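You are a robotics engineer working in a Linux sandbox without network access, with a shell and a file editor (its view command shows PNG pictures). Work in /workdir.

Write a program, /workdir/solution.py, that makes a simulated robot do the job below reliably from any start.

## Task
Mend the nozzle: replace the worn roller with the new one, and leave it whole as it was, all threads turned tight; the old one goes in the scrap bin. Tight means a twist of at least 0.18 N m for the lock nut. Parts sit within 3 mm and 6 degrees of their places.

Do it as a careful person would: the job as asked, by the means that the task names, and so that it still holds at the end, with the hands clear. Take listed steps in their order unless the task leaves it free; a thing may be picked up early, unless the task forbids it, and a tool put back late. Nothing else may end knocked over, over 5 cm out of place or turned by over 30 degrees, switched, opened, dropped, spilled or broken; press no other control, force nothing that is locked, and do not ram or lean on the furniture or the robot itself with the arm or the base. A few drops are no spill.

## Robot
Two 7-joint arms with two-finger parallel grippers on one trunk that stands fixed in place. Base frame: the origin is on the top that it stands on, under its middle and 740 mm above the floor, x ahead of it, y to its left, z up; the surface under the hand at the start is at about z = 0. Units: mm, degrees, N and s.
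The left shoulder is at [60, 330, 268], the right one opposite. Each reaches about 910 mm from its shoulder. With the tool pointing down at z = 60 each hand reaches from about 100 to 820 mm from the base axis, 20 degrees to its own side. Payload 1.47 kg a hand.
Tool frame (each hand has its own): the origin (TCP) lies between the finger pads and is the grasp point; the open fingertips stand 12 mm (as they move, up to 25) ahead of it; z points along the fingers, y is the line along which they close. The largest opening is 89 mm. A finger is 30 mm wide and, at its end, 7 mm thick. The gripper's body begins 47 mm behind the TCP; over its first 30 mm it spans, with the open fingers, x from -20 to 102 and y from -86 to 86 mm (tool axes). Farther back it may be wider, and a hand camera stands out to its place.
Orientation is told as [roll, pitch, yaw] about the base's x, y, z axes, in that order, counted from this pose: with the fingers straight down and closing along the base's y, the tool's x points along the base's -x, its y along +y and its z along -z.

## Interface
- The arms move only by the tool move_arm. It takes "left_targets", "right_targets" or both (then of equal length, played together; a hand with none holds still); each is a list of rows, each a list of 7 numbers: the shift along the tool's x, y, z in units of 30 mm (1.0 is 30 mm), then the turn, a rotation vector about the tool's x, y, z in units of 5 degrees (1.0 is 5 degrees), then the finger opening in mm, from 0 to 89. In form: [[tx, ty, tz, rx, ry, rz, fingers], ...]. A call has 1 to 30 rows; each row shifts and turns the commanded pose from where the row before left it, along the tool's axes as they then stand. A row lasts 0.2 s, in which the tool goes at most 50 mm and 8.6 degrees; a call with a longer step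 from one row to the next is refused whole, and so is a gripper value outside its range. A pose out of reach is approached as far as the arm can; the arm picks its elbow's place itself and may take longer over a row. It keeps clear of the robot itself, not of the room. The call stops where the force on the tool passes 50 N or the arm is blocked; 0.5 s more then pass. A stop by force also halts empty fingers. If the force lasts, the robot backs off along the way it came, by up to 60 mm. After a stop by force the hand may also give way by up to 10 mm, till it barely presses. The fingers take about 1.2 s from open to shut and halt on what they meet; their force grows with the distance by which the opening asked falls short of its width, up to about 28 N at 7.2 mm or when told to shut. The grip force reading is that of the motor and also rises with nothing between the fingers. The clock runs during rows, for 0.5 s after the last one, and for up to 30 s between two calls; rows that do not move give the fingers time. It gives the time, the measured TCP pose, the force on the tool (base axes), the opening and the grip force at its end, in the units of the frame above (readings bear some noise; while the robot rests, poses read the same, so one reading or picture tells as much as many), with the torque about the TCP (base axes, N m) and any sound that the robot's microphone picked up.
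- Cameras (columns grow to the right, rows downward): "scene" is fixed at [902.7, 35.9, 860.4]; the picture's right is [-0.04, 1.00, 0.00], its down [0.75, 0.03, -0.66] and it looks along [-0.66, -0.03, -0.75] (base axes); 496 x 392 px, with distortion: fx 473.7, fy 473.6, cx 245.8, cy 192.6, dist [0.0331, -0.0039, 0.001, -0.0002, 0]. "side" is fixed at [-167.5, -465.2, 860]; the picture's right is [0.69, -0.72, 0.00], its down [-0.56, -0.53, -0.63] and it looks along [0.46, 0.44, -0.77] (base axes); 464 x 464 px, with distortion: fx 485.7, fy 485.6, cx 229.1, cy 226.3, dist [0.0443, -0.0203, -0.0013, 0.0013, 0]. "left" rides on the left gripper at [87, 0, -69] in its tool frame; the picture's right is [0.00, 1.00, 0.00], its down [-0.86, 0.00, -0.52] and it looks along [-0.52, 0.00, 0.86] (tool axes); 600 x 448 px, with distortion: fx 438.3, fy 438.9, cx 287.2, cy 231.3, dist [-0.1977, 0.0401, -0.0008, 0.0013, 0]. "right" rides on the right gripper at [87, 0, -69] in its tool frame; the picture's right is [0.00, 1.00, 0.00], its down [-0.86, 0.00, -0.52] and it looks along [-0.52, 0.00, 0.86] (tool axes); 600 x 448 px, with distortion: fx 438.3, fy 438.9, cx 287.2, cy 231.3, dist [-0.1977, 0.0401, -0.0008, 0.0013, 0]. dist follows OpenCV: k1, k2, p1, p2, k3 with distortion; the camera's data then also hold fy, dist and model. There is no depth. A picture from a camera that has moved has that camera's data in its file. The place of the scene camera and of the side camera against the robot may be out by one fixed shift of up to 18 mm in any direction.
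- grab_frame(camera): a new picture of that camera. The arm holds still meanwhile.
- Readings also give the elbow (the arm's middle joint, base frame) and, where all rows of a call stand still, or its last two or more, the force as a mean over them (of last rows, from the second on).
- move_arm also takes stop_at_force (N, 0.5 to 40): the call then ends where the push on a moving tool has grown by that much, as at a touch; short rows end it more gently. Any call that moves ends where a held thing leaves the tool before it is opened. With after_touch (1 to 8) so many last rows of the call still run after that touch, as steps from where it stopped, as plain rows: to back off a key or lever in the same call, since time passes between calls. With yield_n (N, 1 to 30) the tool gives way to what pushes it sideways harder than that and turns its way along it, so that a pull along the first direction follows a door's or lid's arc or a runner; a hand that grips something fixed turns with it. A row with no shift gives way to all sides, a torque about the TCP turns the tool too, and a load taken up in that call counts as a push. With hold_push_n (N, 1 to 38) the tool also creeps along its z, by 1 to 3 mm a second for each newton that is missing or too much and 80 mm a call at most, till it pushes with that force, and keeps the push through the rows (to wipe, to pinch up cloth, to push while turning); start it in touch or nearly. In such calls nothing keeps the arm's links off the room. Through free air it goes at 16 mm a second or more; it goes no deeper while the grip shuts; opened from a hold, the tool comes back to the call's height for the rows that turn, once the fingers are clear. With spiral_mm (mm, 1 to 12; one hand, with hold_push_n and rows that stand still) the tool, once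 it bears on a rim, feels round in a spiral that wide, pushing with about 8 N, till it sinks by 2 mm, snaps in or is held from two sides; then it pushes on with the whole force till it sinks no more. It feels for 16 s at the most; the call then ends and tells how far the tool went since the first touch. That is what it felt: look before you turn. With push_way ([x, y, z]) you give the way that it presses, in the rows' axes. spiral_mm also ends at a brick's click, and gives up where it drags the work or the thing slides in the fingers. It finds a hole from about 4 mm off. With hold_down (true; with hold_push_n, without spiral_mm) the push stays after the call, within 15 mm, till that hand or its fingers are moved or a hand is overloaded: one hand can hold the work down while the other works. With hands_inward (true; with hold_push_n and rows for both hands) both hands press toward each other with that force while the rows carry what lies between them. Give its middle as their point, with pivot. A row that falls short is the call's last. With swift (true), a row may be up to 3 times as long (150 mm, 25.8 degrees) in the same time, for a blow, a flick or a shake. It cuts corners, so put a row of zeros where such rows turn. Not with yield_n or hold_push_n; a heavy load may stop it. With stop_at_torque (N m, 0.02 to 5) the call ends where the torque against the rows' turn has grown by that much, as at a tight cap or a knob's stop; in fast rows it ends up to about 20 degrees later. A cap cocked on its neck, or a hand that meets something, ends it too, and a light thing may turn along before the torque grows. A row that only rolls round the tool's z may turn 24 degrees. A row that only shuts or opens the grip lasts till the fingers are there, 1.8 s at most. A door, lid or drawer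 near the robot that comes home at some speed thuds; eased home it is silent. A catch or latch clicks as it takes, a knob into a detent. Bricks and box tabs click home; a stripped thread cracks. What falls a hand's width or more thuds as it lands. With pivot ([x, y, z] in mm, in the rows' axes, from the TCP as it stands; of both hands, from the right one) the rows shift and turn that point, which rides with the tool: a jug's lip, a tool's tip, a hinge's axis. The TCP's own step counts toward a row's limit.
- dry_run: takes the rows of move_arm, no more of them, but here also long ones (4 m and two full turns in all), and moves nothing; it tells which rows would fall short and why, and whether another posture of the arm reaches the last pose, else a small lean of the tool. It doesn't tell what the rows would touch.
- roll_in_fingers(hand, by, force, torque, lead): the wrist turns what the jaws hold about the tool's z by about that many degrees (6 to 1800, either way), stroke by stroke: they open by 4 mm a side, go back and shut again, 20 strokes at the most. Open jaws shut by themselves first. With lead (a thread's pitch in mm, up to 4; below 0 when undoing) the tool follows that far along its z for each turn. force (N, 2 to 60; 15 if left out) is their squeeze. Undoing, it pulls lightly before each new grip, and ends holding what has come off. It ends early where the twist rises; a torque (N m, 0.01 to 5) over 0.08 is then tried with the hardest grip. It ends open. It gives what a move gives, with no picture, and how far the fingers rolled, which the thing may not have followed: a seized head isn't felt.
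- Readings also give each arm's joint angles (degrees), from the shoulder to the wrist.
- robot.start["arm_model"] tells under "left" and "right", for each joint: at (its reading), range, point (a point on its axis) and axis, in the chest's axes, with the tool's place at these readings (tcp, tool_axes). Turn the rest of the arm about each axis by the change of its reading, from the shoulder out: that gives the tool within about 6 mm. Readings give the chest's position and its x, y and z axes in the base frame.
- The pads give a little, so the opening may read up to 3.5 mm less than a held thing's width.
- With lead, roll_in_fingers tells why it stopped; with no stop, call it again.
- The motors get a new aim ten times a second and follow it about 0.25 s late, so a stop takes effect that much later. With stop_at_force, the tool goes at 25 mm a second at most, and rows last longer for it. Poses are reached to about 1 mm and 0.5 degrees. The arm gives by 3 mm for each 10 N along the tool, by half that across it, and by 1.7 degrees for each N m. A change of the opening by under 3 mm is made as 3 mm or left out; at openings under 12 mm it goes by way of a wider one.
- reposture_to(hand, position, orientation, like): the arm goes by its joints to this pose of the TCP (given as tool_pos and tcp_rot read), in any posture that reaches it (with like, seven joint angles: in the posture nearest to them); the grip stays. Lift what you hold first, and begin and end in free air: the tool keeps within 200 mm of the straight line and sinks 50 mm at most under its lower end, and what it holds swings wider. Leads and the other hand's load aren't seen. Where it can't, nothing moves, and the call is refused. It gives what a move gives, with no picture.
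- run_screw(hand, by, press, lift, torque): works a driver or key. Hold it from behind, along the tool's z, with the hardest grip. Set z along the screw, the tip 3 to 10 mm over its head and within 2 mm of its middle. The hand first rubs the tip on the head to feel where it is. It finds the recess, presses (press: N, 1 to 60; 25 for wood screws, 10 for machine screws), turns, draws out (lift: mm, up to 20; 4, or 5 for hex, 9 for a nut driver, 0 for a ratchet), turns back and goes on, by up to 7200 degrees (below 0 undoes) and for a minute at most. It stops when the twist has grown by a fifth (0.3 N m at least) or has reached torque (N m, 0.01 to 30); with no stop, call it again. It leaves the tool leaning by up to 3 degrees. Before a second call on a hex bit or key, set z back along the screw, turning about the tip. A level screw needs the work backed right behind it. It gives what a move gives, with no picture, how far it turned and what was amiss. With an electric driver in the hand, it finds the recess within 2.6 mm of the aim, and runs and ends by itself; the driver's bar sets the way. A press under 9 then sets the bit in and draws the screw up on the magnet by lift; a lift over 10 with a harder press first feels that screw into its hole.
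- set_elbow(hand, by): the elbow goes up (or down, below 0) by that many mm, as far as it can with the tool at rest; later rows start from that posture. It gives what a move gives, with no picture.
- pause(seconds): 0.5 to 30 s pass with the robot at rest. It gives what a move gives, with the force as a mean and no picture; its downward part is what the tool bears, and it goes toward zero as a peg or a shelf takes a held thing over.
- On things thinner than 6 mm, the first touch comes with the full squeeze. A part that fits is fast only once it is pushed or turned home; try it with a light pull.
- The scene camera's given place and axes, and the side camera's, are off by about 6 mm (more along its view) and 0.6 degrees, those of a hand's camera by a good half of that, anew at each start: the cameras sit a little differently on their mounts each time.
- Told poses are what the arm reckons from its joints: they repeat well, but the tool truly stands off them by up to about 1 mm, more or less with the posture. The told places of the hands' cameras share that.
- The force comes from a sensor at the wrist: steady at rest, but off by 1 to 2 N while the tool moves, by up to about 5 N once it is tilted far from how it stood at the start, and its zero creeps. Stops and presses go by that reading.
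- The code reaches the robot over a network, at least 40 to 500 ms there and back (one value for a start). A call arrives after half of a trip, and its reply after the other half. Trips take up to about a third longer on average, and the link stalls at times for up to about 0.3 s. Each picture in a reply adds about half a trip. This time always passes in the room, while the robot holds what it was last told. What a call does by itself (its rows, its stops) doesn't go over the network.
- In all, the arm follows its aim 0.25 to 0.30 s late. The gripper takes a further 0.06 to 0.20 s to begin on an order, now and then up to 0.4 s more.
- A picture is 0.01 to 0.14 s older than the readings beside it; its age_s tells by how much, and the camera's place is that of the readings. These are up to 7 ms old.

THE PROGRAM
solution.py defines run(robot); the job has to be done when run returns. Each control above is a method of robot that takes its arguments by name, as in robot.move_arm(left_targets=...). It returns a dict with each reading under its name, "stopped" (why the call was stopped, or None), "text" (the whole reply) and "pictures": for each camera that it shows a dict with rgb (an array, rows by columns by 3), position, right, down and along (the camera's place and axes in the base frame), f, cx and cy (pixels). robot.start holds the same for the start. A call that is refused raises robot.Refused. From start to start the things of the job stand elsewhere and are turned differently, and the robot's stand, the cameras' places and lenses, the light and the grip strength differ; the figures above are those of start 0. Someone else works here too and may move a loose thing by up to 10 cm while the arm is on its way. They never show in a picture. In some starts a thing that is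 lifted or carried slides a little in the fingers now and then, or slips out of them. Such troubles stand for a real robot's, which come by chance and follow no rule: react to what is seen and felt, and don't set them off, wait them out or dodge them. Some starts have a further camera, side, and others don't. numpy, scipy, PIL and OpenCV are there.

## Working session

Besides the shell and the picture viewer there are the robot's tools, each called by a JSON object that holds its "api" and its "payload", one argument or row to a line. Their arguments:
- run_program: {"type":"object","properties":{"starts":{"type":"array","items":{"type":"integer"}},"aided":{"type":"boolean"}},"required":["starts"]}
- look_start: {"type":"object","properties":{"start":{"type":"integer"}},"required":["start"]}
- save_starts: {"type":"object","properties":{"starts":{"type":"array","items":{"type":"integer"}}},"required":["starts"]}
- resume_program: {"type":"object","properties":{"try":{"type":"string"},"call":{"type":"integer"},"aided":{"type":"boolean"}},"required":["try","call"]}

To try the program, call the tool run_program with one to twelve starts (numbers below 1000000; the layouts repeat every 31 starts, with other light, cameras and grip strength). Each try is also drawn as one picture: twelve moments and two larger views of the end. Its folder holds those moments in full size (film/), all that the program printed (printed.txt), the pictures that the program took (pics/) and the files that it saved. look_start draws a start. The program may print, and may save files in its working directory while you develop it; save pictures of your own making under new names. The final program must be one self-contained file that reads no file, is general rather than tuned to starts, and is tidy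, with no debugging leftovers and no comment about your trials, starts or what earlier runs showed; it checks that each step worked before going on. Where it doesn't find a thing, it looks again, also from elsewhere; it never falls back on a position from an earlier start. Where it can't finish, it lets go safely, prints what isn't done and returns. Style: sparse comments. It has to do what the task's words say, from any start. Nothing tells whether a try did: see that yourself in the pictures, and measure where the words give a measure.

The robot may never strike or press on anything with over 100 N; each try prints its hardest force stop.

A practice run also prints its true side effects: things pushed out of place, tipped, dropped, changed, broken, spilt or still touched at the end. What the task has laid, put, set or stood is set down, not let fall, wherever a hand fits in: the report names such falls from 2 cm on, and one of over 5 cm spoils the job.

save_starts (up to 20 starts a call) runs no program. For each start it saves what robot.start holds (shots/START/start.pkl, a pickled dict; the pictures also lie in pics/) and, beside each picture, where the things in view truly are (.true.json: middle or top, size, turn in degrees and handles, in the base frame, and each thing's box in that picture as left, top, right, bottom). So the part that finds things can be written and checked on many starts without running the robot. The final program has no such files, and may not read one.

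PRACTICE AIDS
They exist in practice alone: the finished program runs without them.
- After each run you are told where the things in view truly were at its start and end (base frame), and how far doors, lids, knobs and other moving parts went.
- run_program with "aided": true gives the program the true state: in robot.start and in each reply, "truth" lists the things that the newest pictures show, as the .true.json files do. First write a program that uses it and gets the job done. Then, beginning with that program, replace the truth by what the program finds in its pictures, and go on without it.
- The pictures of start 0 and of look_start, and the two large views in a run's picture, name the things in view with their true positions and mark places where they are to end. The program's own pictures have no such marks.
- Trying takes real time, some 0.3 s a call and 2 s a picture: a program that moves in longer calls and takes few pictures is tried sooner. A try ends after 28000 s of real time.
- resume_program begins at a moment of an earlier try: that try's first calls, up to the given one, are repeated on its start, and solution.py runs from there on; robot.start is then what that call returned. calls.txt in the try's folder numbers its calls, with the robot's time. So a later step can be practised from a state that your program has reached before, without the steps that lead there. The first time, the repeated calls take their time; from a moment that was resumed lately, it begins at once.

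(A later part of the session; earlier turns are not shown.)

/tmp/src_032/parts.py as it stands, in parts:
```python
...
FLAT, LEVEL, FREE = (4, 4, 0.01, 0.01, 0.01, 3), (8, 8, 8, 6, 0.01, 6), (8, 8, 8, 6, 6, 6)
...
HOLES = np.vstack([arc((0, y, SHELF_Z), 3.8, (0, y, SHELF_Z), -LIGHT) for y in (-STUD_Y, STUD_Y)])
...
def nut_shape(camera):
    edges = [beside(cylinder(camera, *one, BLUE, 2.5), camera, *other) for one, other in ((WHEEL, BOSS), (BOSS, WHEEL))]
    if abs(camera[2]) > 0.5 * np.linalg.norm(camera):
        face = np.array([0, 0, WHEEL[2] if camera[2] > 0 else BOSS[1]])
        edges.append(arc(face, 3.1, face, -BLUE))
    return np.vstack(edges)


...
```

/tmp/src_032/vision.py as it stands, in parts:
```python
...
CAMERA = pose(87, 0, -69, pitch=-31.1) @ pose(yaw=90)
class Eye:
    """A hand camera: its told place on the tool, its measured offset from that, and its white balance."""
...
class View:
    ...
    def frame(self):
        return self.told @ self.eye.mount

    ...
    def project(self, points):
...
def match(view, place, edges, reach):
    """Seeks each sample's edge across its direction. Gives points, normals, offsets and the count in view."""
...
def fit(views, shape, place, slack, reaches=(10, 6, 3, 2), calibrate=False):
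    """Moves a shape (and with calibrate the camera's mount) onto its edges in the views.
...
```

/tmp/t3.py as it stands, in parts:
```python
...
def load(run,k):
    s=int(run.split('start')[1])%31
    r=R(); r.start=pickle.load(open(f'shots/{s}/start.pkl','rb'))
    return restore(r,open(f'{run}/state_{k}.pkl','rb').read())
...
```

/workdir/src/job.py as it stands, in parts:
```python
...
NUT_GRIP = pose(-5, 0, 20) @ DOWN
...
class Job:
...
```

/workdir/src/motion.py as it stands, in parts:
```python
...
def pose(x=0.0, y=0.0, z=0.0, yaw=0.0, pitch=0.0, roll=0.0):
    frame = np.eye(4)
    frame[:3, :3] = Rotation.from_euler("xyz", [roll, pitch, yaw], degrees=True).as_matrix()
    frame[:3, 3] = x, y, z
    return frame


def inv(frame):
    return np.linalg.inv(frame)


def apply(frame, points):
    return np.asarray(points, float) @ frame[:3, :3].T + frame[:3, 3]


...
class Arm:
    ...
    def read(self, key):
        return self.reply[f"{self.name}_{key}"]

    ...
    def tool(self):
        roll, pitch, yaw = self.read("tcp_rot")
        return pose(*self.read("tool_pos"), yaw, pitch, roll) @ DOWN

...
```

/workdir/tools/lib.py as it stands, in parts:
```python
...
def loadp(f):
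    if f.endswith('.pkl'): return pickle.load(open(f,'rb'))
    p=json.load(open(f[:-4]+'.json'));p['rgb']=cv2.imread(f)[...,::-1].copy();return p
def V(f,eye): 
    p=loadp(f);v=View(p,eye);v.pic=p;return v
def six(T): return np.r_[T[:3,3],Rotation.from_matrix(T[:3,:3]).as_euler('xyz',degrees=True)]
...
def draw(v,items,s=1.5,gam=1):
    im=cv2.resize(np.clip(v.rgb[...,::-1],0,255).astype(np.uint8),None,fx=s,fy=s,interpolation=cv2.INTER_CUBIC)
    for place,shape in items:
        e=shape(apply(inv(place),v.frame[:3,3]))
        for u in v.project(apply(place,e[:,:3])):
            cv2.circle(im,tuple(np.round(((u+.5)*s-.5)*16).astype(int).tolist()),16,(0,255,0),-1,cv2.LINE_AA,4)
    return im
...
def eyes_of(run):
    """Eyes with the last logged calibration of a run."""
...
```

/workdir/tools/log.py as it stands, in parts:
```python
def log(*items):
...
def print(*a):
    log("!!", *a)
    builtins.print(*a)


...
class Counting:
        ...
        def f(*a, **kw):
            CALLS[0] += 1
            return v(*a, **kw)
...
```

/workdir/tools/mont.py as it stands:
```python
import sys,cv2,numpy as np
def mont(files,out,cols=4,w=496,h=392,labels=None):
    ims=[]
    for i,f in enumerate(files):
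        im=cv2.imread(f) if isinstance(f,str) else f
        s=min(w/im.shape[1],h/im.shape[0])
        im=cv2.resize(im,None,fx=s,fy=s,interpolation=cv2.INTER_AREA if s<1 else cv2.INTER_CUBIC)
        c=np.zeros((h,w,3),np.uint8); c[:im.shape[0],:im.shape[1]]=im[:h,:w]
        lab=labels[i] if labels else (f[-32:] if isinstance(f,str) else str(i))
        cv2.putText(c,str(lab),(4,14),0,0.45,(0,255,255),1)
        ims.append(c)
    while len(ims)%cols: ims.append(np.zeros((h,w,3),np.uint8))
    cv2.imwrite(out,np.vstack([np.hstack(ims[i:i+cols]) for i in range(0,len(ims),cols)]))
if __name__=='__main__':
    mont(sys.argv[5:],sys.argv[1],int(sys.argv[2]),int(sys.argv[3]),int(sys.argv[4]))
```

View /workdir/view/m.png

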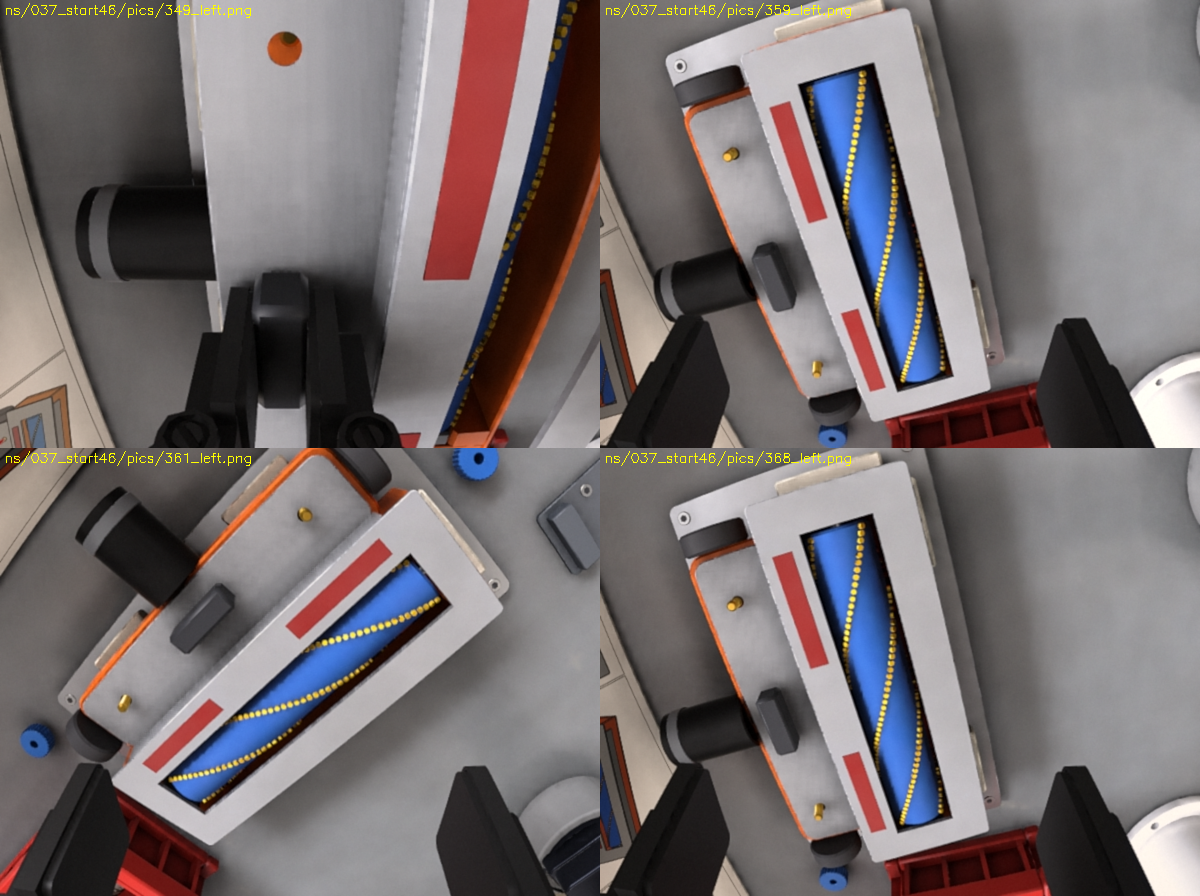

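```bash
cd /workdir; sed -n 60,177p src/parts.py; cat > /tmp/a.py <<'E'
exec(open('/workdir/tools/lib.py').read())
def eyes2(run):
    eyes={}
    for h in ('left','right'):
        v=View(loadp(f'{run}/pics/000_{h}.png'),Eye())
        eyes[h]=Eye()
        V(sorted(f for f in glob.glob(f'{run}/pics/*_{h}.png') if not f.split('/')[-1].startswith('000'))[0],eyes[h])
        l=[l for l in open(run+'/log.txt') if l.startswith('cal '+h)][-1]
        n=[float(x) for x in re.findall(r'-?[\d.]+',l.split('<')[-1])]
        eyes[h].mount=pose(*n[:3],n[5],n[4],n[3])
    return eyes
run='runs/037_start46'; E=eyes2(run)
ims=[]
for a,b in ((359,361),(368,370),(434,436)):
    vs=[V(f'{run}/pics/{k}_left.png',E['left']) for k in (a,b)]
    for z in (0,6):
        p,s=fit(vs,plate_shape,pose(351,70,z),FREE); print(a,six(p),s)
        p2,s=fit(vs,lambda c:HOLES,p,(3,3,8,.01,.01,.01),(6,3,2)); print('   holes',six(p2),s)
    ims.append(draw(vs[0],[(p,held_plate_shape)],2)[100:896,100:900])
mont(ims,'view/m.png',3,600,600)
E
python3 /tmp/a.py
```

```text
    sine, cosine = math.sin(math.radians(slant)), math.cos(math.radians(slant))
    return max(radius * sine - z * cosine for radius, *ends in (WHEEL, BOSS) for z in ends)


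def at_hand(place, farthest):
    return 30 < place[0, 3] < farthest and abs(place[1, 3]) < 760


def best_fit(view, shape, guesses, slack, least):
    place, score = max((fit([view], shape, guess, slack) for guess in guesses), key=lambda f: f[1], default=(None, 0))
    return [place] if score > least else []


def find_plate(view):
    strips = [place for place, length, width in view.blobs(view.red, 40) if 50 < length < 80 and width < 18]
    guesses = []
    for one, other in itertools.permutations(strips, 2):
        x, y, _ = other[:3, 3] - one[:3, 3]
        if 105 < math.hypot(x, y) < 145:
            middle = pose(*(one[:3, 3] + other[:3, 3]) / 2, math.degrees(math.atan2(-x, y)))
            guesses.append(view.nearer(middle, 125.2 / math.hypot(x, y)) @ pose(36.5, 0, -PLATE_Z))
    plates = best_fit(view, plate_shape, guesses, FREE, 0.6)
    flat = [plate @ pose(-50, 0, PLATE_Z) @ pose(pitch=math.degrees(plate[2, 0])) @ pose(50, 0, -PLATE_Z)
            for plate in plates if abs(plate[2, 0]) < 0.1]
    return best_fit(view, plate_shape, flat, LEVEL, 0.6) or plates


def find_bin(view):
    guesses = [at_height(place, 0) for place, length, width in view.blobs(view.red, BIN_Z, 5)
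               if length > 1.8 * BIN_Y and width > 1.7 * BIN_X]
    return best_fit(view, bin_shape, guesses, (10, 10, 0.01, 0.01, 0.01, 5), 0.5)


def find_nuts(view):
    turns = [pose(), pose(pitch=180)] + [pose(yaw=yaw, pitch=90) for yaw in range(0, 360, 45)]
    nuts = []
    for place, length, width in view.blobs(view.blue, 30):
        if 14 < width < 38 and length < 62 and at_hand(place, 770):
            for guess in [place] if length < 40 else [place @ pose(y=end * (length - 27) / 2) for end in (-1, 1)]:
                nuts += (best_fit(view, nut_shape, [guess], (5, 5, 20, 2, 2, 1), 0.9)
                         or best_fit(view, nut_shape, [guess @ turn for turn in turns], (12, 12, 12, 12, 12, 12), 0.6))
    return nuts


def fit_nut(views, middle):
    """Tries all the ways that a nut can lie. Flat on the table, only one way up fits at its own height."""
    turns = [(0, 0), (0, 180), *itertools.product(range(0, 360, 45), (44, 90, 136))]
    place, score = max((fit(views, nut_shape, pose(*middle, *turn), FREE) for turn in turns),
                       key=lambda f: f[1] + 0.05 * (lean(f[0]) < 15))
    if place[2, 3] > 16 or 30 < lean(place) < 150:
        return place, score
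    guesses = [pose(*place[:2, 3], nut_height(slant), pitch=slant) for slant in (0, 180)]
    return max((fit(views, nut_shape, guess, (8, 8, 0.5, 0.5, 0.5, 0.5)) for guess in guesses), key=lambda f: f[1])


def find_leaflet(view, nozzle):
    """The middle of the leaflet's foot, from the two near corners of its warm white paper."""
    r, _, b = shares(cv2.GaussianBlur(view.rgb, (0, 0), 1.5))
    paper = (r - b > 0.02) & (view.rgb.mean(2) > 60)
    paper = cv2.morphologyEx(paper.astype(np.uint8), cv2.MORPH_OPEN, np.ones((7, 7), np.uint8))
    points = view.onto(np.argwhere(paper)[:, ::-1], 0) if paper.any() else np.zeros((0, 3))
    points = points[(np.abs(apply(inv(nozzle), points)[:, :2] - [180, 0]) < [120, 480]).all(1)]
    if not len(points):
        return []
    right, left = (points[np.argmin(points @ [1, slope, 0])] for slope in (0.6, -0.6))
    x, y, _ = left - right
    return [pose(*(left + right) / 2, math.degrees(math.atan2(-x, y)))] * bool(390 < math.hypot(x, y) < 450)


def find_roller(view, masks, shape):
    guesses = [view.nearer(place, share) for mask in masks for place, length, width in view.blobs(mask, 30, 11)
               if 150 < length < 290 and 25 < width < 70 and at_hand(place, 505)
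               for share in (1, 2.1 * DRUM_HALF / length)]
    return best_fit(view, shape, guesses, (8, 8, 15, 10, 0.01, 6), 0.5)


def find_new_roller(view):
    return find_roller(view, [view.blue], drum_shape)


def find_worn_roller(view):
    return find_roller(view, [view.tan(least) for least in (0.005, 0.011, 0.017)], worn_shape)


def squared(view, roller):
    """The roller's place turned about its axis to be square to its end blocks, going by its four tuft rows."""
    around, along = np.meshgrid(np.radians(np.arange(-180, 180, 3.0)), np.arange(-90, 90, 1.0))
    around, along = around.ravel(), along.ravel()
    normals = np.c_[np.sin(around), 0 * along, np.cos(around)]
    points = TUFT_RADIUS * normals + np.outer(along, [0, 1, 0])
    sight = apply(inv(roller), view.frame[:3, 3]) - points
    pixels = view.project(apply(roller, points))
    seen = view.inside(pixels) & ((sight * normals).sum(1) > 0.6 * np.linalg.norm(sight, axis=1))
    r, g, b = view.rgb[tuple(pixels[seen].round().astype(int).T[::-1])].T
    weights = np.clip((r + g) / 2 - b + 20, 0, None) * (g > 50)
    phase = weights @ np.exp(4j * (around - np.radians(TUFT_TWIST * along))[seen])
    return roller @ pose(pitch=np.angle(phase, deg=True) / 4)


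# ---------------------------------------------------------------- room on the table

TABLE_X, TABLE_Y, CELL = (60, 460), (-560, 560), 4
CELLS = np.mgrid[TABLE_X[0]:TABLE_X[1]:CELL, TABLE_Y[0]:TABLE_Y[1]:CELL, 0:1].reshape(3, -1).T
CELL_ROWS = len(range(*TABLE_X, CELL))


def bare_table(view):
    """For each cell, whether it is seen as part of a wide, plain, grey area."""
    rgb = cv2.GaussianBlur(view.rgb, (0, 0), 1.0) + 20
    light = np.log(rgb.mean(2))
    plain = (np.hypot(*np.gradient(light)) < 0.022) & (np.ptp(rgb, axis=2) < 0.25 * rgb.mean(2)) & (light > 3.9)
    _, labels, stats, _ = cv2.connectedComponentsWithStats(
        cv2.morphologyEx(plain.astype(np.uint8), cv2.MORPH_OPEN, np.ones((7, 7), np.uint8)), connectivity=4)
    wide = (stats[:, cv2.CC_STAT_AREA] > 0.06 * plain.size)[labels] & (labels > 0)
    pixels = view.project(CELLS)
    bare = view.inside(pixels)
    bare[bare] = wide[tuple(pixels[bare].round().astype(int).T[::-1])]
    return bare
359 [356.77  70.15  11.4    0.06  -5.89  -0.63] 1.0
   holes [356.74  69.97  12.28   0.06  -5.89  -0.63] 0.6458333333333334
359 [357.14  70.13  11.75   0.05  -6.32  -0.63] 1.0
   holes [357.01  69.96  12.34   0.05  -6.32  -0.63] 0.6458333333333334
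368 [355.31  69.38  11.18  -0.05  -5.78  -0.52] 1.0
   holes [355.35  69.33  11.67  -0.05  -5.78  -0.52] 0.71875
368 [355.78  69.36  11.63  -0.06  -6.32  -0.52] 1.0
   holes [355.7   69.32  11.77  -0.06  -6.32  -0.52] 0.71875
434 [350.16  70.24  -1.18  -0.14  -0.43  -0.07] 0.9941348973607038
   holes [350.11  70.69  -0.13  -0.14  -0.43  -0.07] 0.71875
434 [350.39  70.25  -0.99  -0.13  -0.68  -0.07] 0.9912023460410557
   holes [350.28  70.69  -0.12  -0.13  -0.68  -0.07] 0.7083333333333334
```

View /workdir/view/m.png

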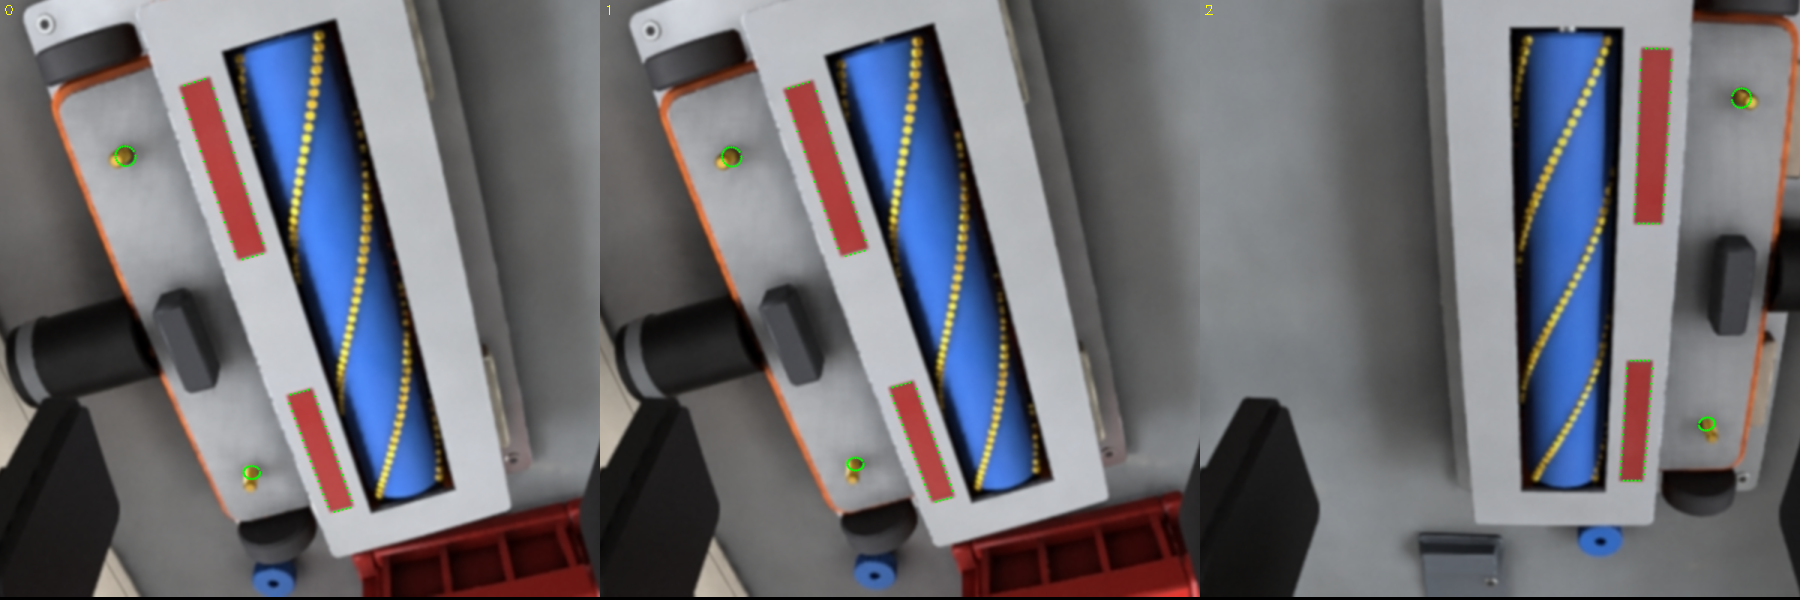

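```bash
cd /workdir; cat >> tools/lib.py <<'E'
def eyes2(run):
    eyes=eyes_of(run)
    return eyes
E
cat > /tmp/a.py <<'E'
exec(open('/workdir/tools/lib.py').read())
ims=[]
for run,k,h in (('037_start61',432,'right'),('037_start61',453,'right')):
    run='runs/'+run; E=eyes_of(run)
    v=V(f'{run}/pics/{k}_{h}.png',E[h]); print(E[h].gain)
    g=v.tool@inv(pose(yaw=270)@NUT_GRIP)
    p,s=fit([v],nut_shape,g,(4,0.3,3,0.3,5,0.01),(30,16,8,4,2)); print(six(inv(g)@p),s)
    e=nut_shape(apply(inv(p),v.frame[:3,3]))
    for reach in (2,4):
        pts,n,o,c=match(v,p,e,reach); miss=(v.project(pts)*n).sum(1)-o
        print(c,len(pts),np.round(miss,1))
    im=draw(v,[(p,nut_shape)],5)[1350:2000,1150:1800]; ims.append(im)
    b=(v.rgb[...,2]-v.rgb[...,0]); ims.append(cv2.cvtColor(cv2.resize(np.clip(b*2+40,0,255).astype(np.uint8),None,fx=5,fy=5)[1350:2000,1150:1800],cv2.COLOR_GRAY2BGR))
mont(ims,'view/m.png',4,450,450)
E
python3 /tmp/a.py
```

```text
[1.03 1.   0.97]
[-1.69 -0.01 -1.49 -0.   -0.76  0.  ] 0.6527777777777778
72 60 [-1.   0.6 -1.5  0.2  1.3  0.8  0.5  0.2  0.8  0.7 -0.1 -0.1  1.1 -1.7 -1.6 -0.5  0.7  0.6  0.6  0.2  0.6  0.3 -0.2  0.4 -0.2  0.   0.3 -0.5  0.2 -0.  -0.2
  0.4 -0.5  0.3  0.1  0.6  1.5  2.   1.5 -1.6 -0.7 -0.8 -2.  -1.9 -1.7 -2.  -1.6 -1.8 -2.   0.2  0.  -0.7 -0.9 -0.7 -0.6 -0.9 -1.6 -1.2 -1.5 -2.3]
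72 60 [-1.   0.6 -1.5  0.2  1.3  0.8  0.5  0.2  0.8  0.7 -0.1 -0.1  1.1 -1.7 -1.6 -0.5  0.7  0.6  0.6  0.2  0.6  0.3 -0.2  0.4 -0.2  0.   0.3 -0.5  0.2 -0.  -0.2
  0.4 -0.5  0.3  0.1  0.6  1.5  2.   1.5 -1.6 -0.7 -0.8 -2.  -1.9 -1.7 -2.  -1.6 -1.8 -2.   0.2  0.  -0.7 -0.9 -0.7 -0.6 -0.9 -1.6 -1.2 -1.5 -2.3]
[1.03 1.   0.97]
[-1.73  0.   -1.44 -0.01 -0.6   0.  ] 0.7361111111111112
72 57 [-0.5 -0.8  0.2  0.3  0.7  0.6 -0.2  0.2  0.5 -0.1 -0.2  0.1  0.8 -1.4 -0.8  0.9  0.3  0.9  0.4 -0.1  0.3 -0.3  0.  -0.  -0.3  0.  -0.6 -0.2 -0.  -0.5  0.1
  0.  -0.2 -0.   0.3  1.   0.6  2.1  0.1 -2.2 -2.  -0.8 -0.1 -0.  -0.8 -1.8  0.1 -0.3 -0.3 -0.5 -0.7 -0.3 -0.2 -1.2 -1.  -0.4 -0.5]
72 57 [-0.5 -0.8  0.2  0.3  0.7  0.6 -0.2  0.2  0.5 -0.1 -0.2  0.1  0.8 -1.4 -0.8  0.9  0.3  0.9  0.4 -0.1  0.3 -0.3  0.  -0.  -0.3  0.  -0.6 -0.2 -0.  -0.5  0.1
  0.  -0.2 -0.   0.3  1.   0.6  2.1  0.1 -2.2 -2.  -0.8 -0.1 -0.  -0.8 -1.8  0.1 -0.3 -0.3 -0.5 -0.7 -0.3 -0.2 -1.2 -1.  -0.4 -0.5]
```

View /workdir/view/m.png

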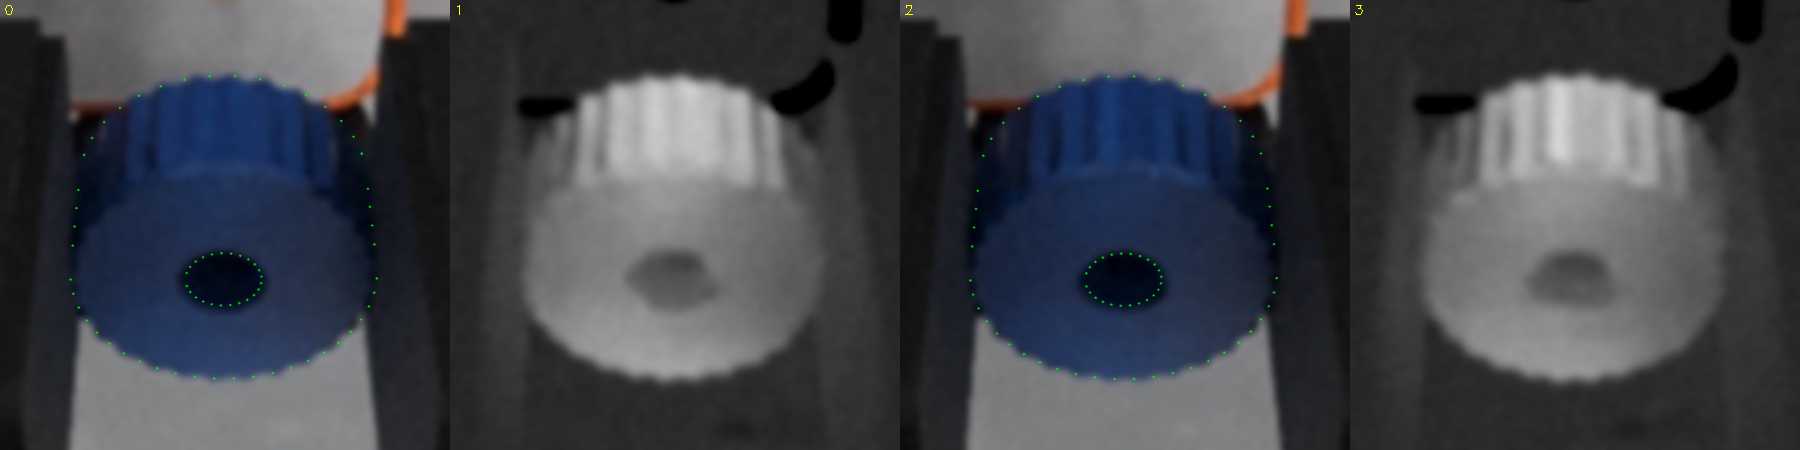

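```bash
cd /workdir; sed -n '/def pick_nut/,/def stray_grips/p' src/job.py; grep "^cal" runs/037_start61/log.txt; cat > /tmp/a.py <<'E'
exec(open('/workdir/tools/lib.py').read())
import glob
print(open('runs/037_start61/pics/000_right.json').read()[:600])
print(open('runs/037_start61/pics/432_right.json').read()[:600])
E
python3 /tmp/a.py; grep -n "grab" runs/037_start61/calls.txt | awk '$2>770 && $2<850'; grep -c . runs/037_start61/calls.txt; ls runs/037_start61/pics | grep png | tr '\n' ' ' | cut -c 900-1400
```

```text
    def pick_nut(self, hand, nut):
        nut.place = pose(*nut.place[:3, 3])
        grips = [(pose(yaw=yaw) @ NUT_GRIP, abs(wrapped(yaw - 270)) / 90) for yaw in range(0, 360, 15)]
        self.pick(hand, nut, self.best_grip(hand, nut, grips, 36), 36)
        hand.grip = pose(yaw=-heading(hand.grip)) @ hand.grip

    def stray_grips(self, nut):
cal left <351.8 70.4 0 / 0 0 -0.2> 0.96 <3.6 -1.8 -2.8 / -0.5 -0.2 -0.1>
cal right <351.3 68.8 -0 / 0 0 0.1> 0.91 <-4 0.5 -1.2 / -0.4 0.2 0.2>
{"position": [375.3, -29.2, 365.3], "right": [-0.0002, 1.0, -0.0002], "down": [0.8558, 0.0002, 0.5174], "along": [0.5174, -0.0, -0.8558], "f": 438.3, "cx": 287.2, "cy": 231.3, "fy": 438.9, "dist": [-0.1977, 0.0401, -0.0008, 0.0013, 0], "model": "radial", "age_s": 0.106}
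{"position": [352.4, 87.6, 178.7], "right": [1.0, -0.0039, -0.0003], "down": [-0.0031, -0.8557, 0.5174], "along": [-0.0024, -0.5174, -0.8557], "f": 438.3, "cx": 287.2, "cy": 231.3, "fy": 438.9, "dist": [-0.1977, 0.0401, -0.0008, 0.0013, 0], "model": "radial", "age_s": 0.121}
374:374 776.5 s grab_frame
376:376 778.9 s grab_frame
379:379 782.9 s grab_frame
384:384 798.1 s grab_frame
394:394 820.1 s grab_frame
396:396 822.6 s grab_frame
399:399 826.4 s grab_frame
404:404 841.6 s grab_frame
593
right.png 404_right.png 408_right.png 422_right.png 424_right.png 427_right.png 432_right.png 443_right.png 445_right.png 448_right.png 453_right.png 464_right.png 466_right.png 469_right.png 474_right.png 485_right.png 487_right.png 490_right.png 495_right.png 506_right.png 508_right.png 511_right.png 516_right.png 526_right.png 528_right.png 531_right.png 537_right.png 547_right.png 549_right.png 552_right.png 557_right.png 568_right.png 570_right.png 573_right.png 578_right.png 589_right.png 5
```

{"api": "save_starts", "payload": {
  "starts": [61]
}}

```text
shots/61: start.pkl, pics/000_scene.true.json, pics/000_right.true.json, pics/000_left.true.json, pics/000_side.true.json
```

```bash
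cd /workdir; cat > /tmp/a.py <<'E'
exec(open('/workdir/tools/lib.py').read())
st=pickle.load(open('shots/61/start.pkl','rb'))
class R: start=st; Refused=Exception
job=Job(R)
run='runs/037_start61'
s=pickle.load(open(sorted(glob.glob(run+'/state*'))[0],'rb'))
ims=[]
for n,h in job.hands.items():
    h.eye.mount,h.eye.gain=s['eyes'][n]; print(n,six(inv(CAMERA)@h.eye.told),six(h.eye.mount),h.eye.gain)
h=job.hands['right']
for k in (432,453):
    v=V(f'{run}/pics/{k}_right.png',h.eye)
    for x in (0,1.5):
        g=v.tool@inv(pose(x=x)@NUT_GRIP)
        p,s=fit([v],nut_shape,g,(4,0.3,3,0.3,5,0.01),(30,16,8,4,2)); print(six(inv(g)@p),s)
        p2,s=fit([v],nut_shape,g,(4,2,3,0.3,5,0.01),(30,16,8,4,2)); print(six(inv(g)@p2),s)
    ims.append(draw(v,[(p,nut_shape)],5)[1350:2000,1150:1800])
    ims.append(draw(v,[(p2,nut_shape)],5)[1350:2000,1150:1800])
mont(ims,'view/m.png',4,450,450)
E
python3 /tmp/a.py
```

```text
left [-0.3   0.66  0.11  0.02  0.05  0.  ] [ 3.61 -1.8  -2.84 -0.54 -0.2  -0.08] [0.99 1.01 1.  ]
right [ 0.1   0.65  0.28 -0.06 -0.   -0.01] [-4.04  0.5  -1.21 -0.36  0.17  0.18] [1.03 1.   0.97]
[ 0.21 -0.14 -0.57 -0.    0.46 -0.  ] 0.20833333333333334
[ 1.13 -1.62 -1.69  0.   -0.06 -0.  ] 0.5972222222222222
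[ 0.94 -0.13  0.09 -0.    0.66 -0.  ] 0.20833333333333334
[ 2.38 -1.6  -1.43  0.    0.3   0.  ] 0.625
[-0.12 -0.14 -0.19  0.    0.4   0.  ] 0.25
[ 0.84 -1.73 -1.42  0.01 -0.7  -0.  ] 0.7083333333333334
[ 0.94 -0.13  0.23 -0.    0.72 -0.  ] 0.2361111111111111
[ 2.16 -1.72 -1.25  0.01 -0.49 -0.  ] 0.7083333333333334
```

View /workdir/view/m.png

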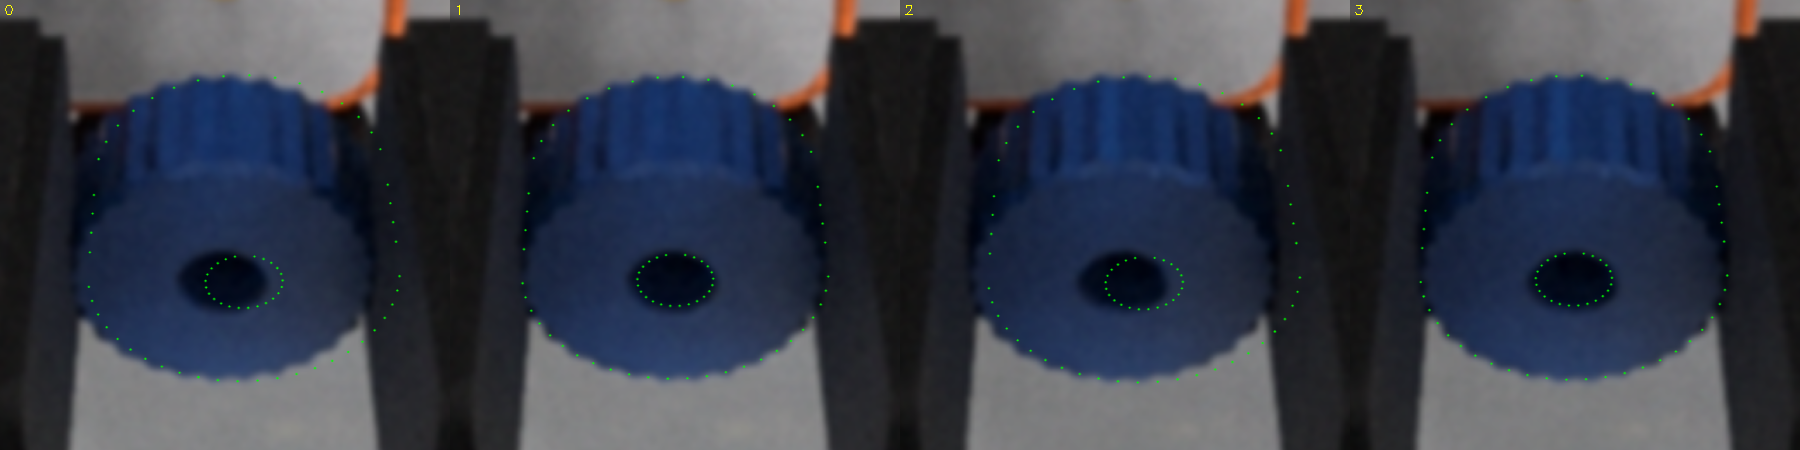

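```bash
cd /workdir; cat > /tmp/a.py <<'E'
exec(open('/workdir/tools/lib.py').read())
from multiprocessing import Pool
def one(run):
    out=[]
    try: s=pickle.load(open(sorted(glob.glob(run+'/state*'))[0],'rb'))
    except Exception: return []
    L=open(run+'/log.txt').read().splitlines()
    ev=[]
    for i,l in enumerate(L):
        m=re.match(r'stud \((\S+) (\S+)\) (\S+)',l)
        if m and L[i+1].startswith('set'):
            st=re.match(r'set (\S+) \[(.) t(\d+)',L[i+1]); hv=[k for k in L[i+2:i+5] if k.startswith('hover')]
            ev.append((st[2],st[1],hv[0][14:] if hv else ''))
    k=0
    for f in sorted(glob.glob(run+'/pics/*.json')):
        h=f.split('_')[-1][:-5]
        if h not in s['eyes']: continue
        p=json.load(open(f))
        if not (170<p['position'][2]<215 and p['along'][1]<-0.45 and abs(p['position'][0]-352)<8): continue
        e=Eye(); e.mount,e.gain=s['eyes'][h]
        v=V(f[:-5]+'.png',e); g=v.tool@inv(NUT_GRIP)
        q,sc=fit([v],nut_shape,g,(4,2,3,0.3,5,0.01),(30,16,8,4,2))
        if sc>0.45:
            out.append('%s %s %s nut %s %.2f | %s'%(run[5:],f.split('/')[-1][:3],h[0],six(inv(g)@q)[:3].round(1),sc,ev[k] if k<len(ev) else '')); k+=1
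    return out
if __name__=='__main__':
    runs=sorted(glob.glob('runs/02[69]*')+glob.glob('runs/03[27]*'))
    with Pool(4) as P:
        for o in P.map(one,runs):
            for l in o[:2]: print(l)
E
nproc; python3 /tmp/a.py
```

```text
2
026_start1 361 r nut [-0.9  0.1 -1.7] 0.82 | ('r', '3.6', ' (-2.2 -0.6 0.1) 1')
026_start1 466 l nut [-0.2 -0.2 -1.9] 0.78 | ('l', '-0.13', ' (-0.2 0 -0) 1')
026_start10 373 r nut [ 0.2  0.6 -0.7] 0.57 | ('r', '3.48', ' (-1.4 1.6 -0.5) 1')
026_start10 464 l nut [-0.9  0.2 -2.1] 0.61 | ('l', '0.14', ' (0.1 0.1 -0.1) 1')
026_start13 399 r nut [ 0.3  0.4 -1.6] 0.65 | ('r', '-0.81', ' (0.2 0.1 -0) 0.99')
026_start13 494 l nut [ 1.1  0.5 -1.2] 0.64 | ('l', '-0.08', ' (-0.2 0.5 -0.5) 1')
026_start17 349 r nut [-0.3 -0.2 -1.7] 0.68 | ('r', '0.74', ' (-0.1 0 -0.6) 0.99')
026_start17 448 l nut [ 0.5  0.2 -1. ] 0.58 | ('l', '3.88', ' (-2.1 -0.3 -0.2) 1')
026_start2 348 r nut [-0.3  0.  -1.7] 0.71 | ('r', '0.1', ' (-0.1 0.1 -0.1) 1')
026_start2 441 l nut [ 1.3 -0.  -2.5] 0.76 | ('l', '0.56', ' (-0.3 0.2 -0.3) 1')
026_start27 352 l nut [ 0.8 -0.2 -0.9] 0.79 | ('l', '-0.95', ' (-0.4 -0.6 0.3) 1')
026_start27 449 l nut [ 0.2 -0.2 -1.2] 0.74 | ('l', '-1.25', ' (-0.1 -0.1 -0.2) 1')
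026_start4 396 r nut [ 0.6  0.7 -0.6] 0.65 | ('r', '3.12', ' (-0.1 -0.3 -0.5) 0.99')
026_start5 377 r nut [ 1.2  0.4 -0.6] 0.69 | ('r', '0.62', ' (-0.2 0.1 -0) 1')
026_start5 473 l nut [ 0.8 -0.2 -1.5] 0.65 | ('l', '3.74', ' (-2.3 -0.6 -0.2) 1')
026_start6 357 r nut [-0.9 -0.1 -0.7] 0.67 | ('r', '-0.75', ' (-0.1 -0.3 -0.2) 1')
026_start6 448 l nut [ 1.4  0.  -1.8] 0.72 | ('l', '4.47', ' (-1.3 0.7 -0.9) 1')
026_start8 441 r nut [-0.1  0.5 -2.4] 0.61 | ('r', '5.38', ' (-0.5 -0.1 -0.1) 1')
026_start8 544 l nut [ 0.2  0.  -1.5] 0.69 | ('l', '4.48', ' (-2.4 -0.6 -0.3) 1')
026_start9 413 r nut [ 0.3  0.2 -1.4] 0.69 | ('r', '-0.29', ' (0 0.2 -0) 1')
026_start9 510 l nut [ 0.9 -0.2 -1.9] 0.71 | ('l', '-0.67', ' (-0.5 -0.1 -0.1) 1')
032_start29 529 l nut [ 1.5  0.4 -1.9] 0.60 | ('l', '4.37', ' (-2 0.3 -0) 1')
032_start7 407 r nut [ 1.1  0.5 -1.1] 0.51 | ('r', '4.9', ' (-2 -0.6 0.1) 1')
032_start7 428 r nut [ 0.7  0.5 -1.4] 0.50 | ('l', '0.03', ' (0.1 -0.2 -0.8) 0.99')
037_start38 361 r nut [ 0.8 -0.1 -1.7] 0.79 | ('r', '0.1', ' (-0.2 0.3 -0) 1')
037_start51 353 r nut [-0.7 -0.  -1.3] 0.54 | ('r', '0.32', ' (0.2 -0.1 -0.1) 0.97')
037_start55 392 r nut [ 0.3  0.1 -1.8] 0.62 | ('r', '3.51', ' (-0.8 -1 0.1) 0.99')
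037_start57 388 r nut [-0.3 -0.1 -2. ] 0.56 | ('r', '0.09', ' (0.2 -0 0.1) 1')
037_start59 362 r nut [-0.5 -0.1 -2. ] 0.69 | ('r', '-0.37', ' (-0.1 -0.6 -0) 1')
037_start60 373 r nut [-0.2 -0.2 -1.5] 0.64 | ('r', '0.27', ' (0.1 -0.2 -0.3) 1')
037_start61 432 r nut [ 0.4 -1.7 -1.9] 0.60 | 
037_start61 453 r nut [ 0.1 -1.8 -1.7] 0.71 | 
```

```bash
cd /workdir; ls runs/037_start61/pics | grep png | head -22 | tr '\n' ' '; cat > /tmp/a.py <<'E'
exec(open('/workdir/tools/lib.py').read())
run='runs/037_start61'
s=pickle.load(open(sorted(glob.glob(run+'/state*'))[0],'rb'))
fs=sorted(glob.glob(run+'/pics/*.png'))
ims=[]
for h in ('left','right'):
    e=Eye(); e.mount,e.gain=s['eyes'][h]
    ff=[f for f in fs if f.endswith(h+'.png') and not '/000' in f]
    ff=[f for f in ff if json.load(open(f[:-4]+'.json'))['position'][2]<300 and int(f.split('/')[-1][:3])<60][:5]
    vs=[V(f,e) for f in ff]
    for f,v in zip(ff,vs):
        p,sc=fit([v],plate_shape,pose(352,70),(10,10,10,.01,.01,2)); print(f[-14:],v.told[:3,3],six(p),sc,v.pic['age_s'])
        if h=='right': ims.append(draw(v,[(pose(351.3,68.8),plate_shape)],1))
mont(ims,'view/m.png',3,600,448)
E
python3 /tmp/a.py; grep -h "^cal" runs/037*/log.txt
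```

```text
000_left.png 000_right.png 000_scene.png 000_side.png 007_right.png 012_left.png 014_left.png 017_left.png 019_left.png 022_left.png 025_left.png 027_left.png 031_right.png 034_right.png 036_right.png 042_right.png 044_right.png 046_right.png 049_right.png 053_right.png 127_right.png 132_right.png s/017_left.png [253.6  11.8 268.9] [351.84  70.57  -0.44   0.     0.    -0.21] 1.0 0.117
s/019_left.png [375.5  11.6 269.1] [351.9   71.07   0.16   0.    -0.    -0.03] 1.0 0.126
s/022_left.png [375.8 133.9 268.9] [351.68  70.67  -0.54  -0.     0.    -0.18] 1.0 0.132
s/025_left.png [388.   73.2 208.1] [351.71  70.23  -0.15  -0.     0.    -0.28] 1.0 0.108
s/027_left.png [387.9 195.3 208.4] [351.84  69.96   0.1   -0.     0.    -0.13] 0.8387096774193549 0.129
/031_right.png [387.4  26.2 268.3] [351.06  72.05  -0.43  -0.    -0.     0.34] 1.0 0.115
/034_right.png [361.3 143.7 268.6] [351.26  70.53  -0.2   -0.    -0.     0.02] 1.0 0.101
/036_right.png [241.9 116.1 268.7] [351.39  68.65  -0.39   0.     0.     0.02] 1.0 0.113
/042_right.png [256.5  57.  207.7] [351.28  68.9    0.2    0.     0.     0.06] 1.0 0.121
/044_right.png [254.  176.6 208.7] [351.32  68.79   0.01   0.    -0.     0.08] 0.9652777777777778 0.109
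cal left <351.6 69.7 -0 / -0 -0 -0> 0.99 <-0.7 5.6 -1.4 / -0.1 0 0.3>
cal right <351.5 68.9 -0 / -0 0 0> 0.99 <-0.1 2.3 -5.2 / 0 -0.2 -0.1>
cal left <352.1 70 0 / 0 0 -0.1> 0.97 <1.9 -1.7 -1.3 / 0 -0.4 -0.1>
cal right <352.7 69.1 0 / -0 0 -0.2> 0.97 <0.3 3 3.6 / -0.7 0.4 0.8>
cal left <351.4 -130.6 0 / -0 0 -0.1> 0.94 <-0.2 0.8 3.8 / -0.3 0.1 -0.1>
cal right <351.8 -130.7 0 / -0 0 -0.2> 0.97 <-2.3 0.1 1.6 / -0.2 0.4 -0.2>
cal left <352.6 -30.5 0 / -0 0 0.1> 0.94 <-0.2 -1.6 0.8 / 0.2 0.2 0.2>
cal right <352.7 -30.3 0 / -0 0 0> 0.96 <-1 1.2 -2.2 / -0 0.1 0.1>
cal left <352.4 -80.5 0 / -0 -0 -0> 0.94 <1.7 0.8 8.5 / -0.3 0.1 -0.1>
cal right <352.3 -80.1 0 / -0 0 -0.1> 0.96 <-4.3 -1.1 -0 / -0.2 0.2 -0.1>
cal left <352.3 20.3 -0 / -0 -0 -0.3> 0.96 <0 0 0.5 / 0.1 -0.2 0.5>
cal right <352.4 19.5 0 / -0 -0 -0.2> 0.99 <0.6 -4 -0.4 / -0.1 -0 0.2>
cal left <351.4 -30.1 0 / -0 0 -0> 0.94 <3 0.1 0.5 / -0.4 -0.2 -0>
cal right <350.9 -30.8 0 / -0 0 -0> 0.95 <1.9 3 -1.4 / 0.3 0.4 -0.1>
cal left <352.1 -30.2 0 / -0 0 -0.2> 0.95 <-1 -3.5 3.3 / -0.2 0 0.3>
cal right <351.9 -29.7 -0 / 0 0 -0.1> 0.96 <2.1 -0.1 -7.1 / -0.2 -0.2 -0.1>
cal left <351.9 20.3 -0 / -0 0 -0> 0.95 <1 0.9 -3.4 / 0.1 0.1 0.3>
cal right <351.5 19.7 -0 / -0 0 0.1> 0.99 <-2.9 -1.3 -6.2 / -0.3 0.5 0.6>
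cal left <351.3 -30.1 -0 / -0 0 -0> 0.94 <2.7 0.6 -1.1 / 0.1 -0.3 0.3>
cal right <352.1 -30.6 -0 / -0 0 -0.1> 0.96 <2.9 -0.3 1.2 / 0.1 -0.3 0.1>
cal left <352.6 -30.5 0 / -0 0 -0.1> 0.95 <2.2 -5.3 -2.1 / -0.5 0 -0.2>
cal right <351.7 -30.8 0 / -0 0 -0.2> 0.92 <2.2 0.6 2.7 / -0.3 0.2 0>
cal left <351.8 70.4 0 / 0 0 -0.2> 0.96 <3.6 -1.8 -2.8 / -0.5 -0.2 -0.1>
cal right <351.3 68.8 -0 / 0 0 0.1> 0.91 <-4 0.5 -1.2 / -0.4 0.2 0.2>
```

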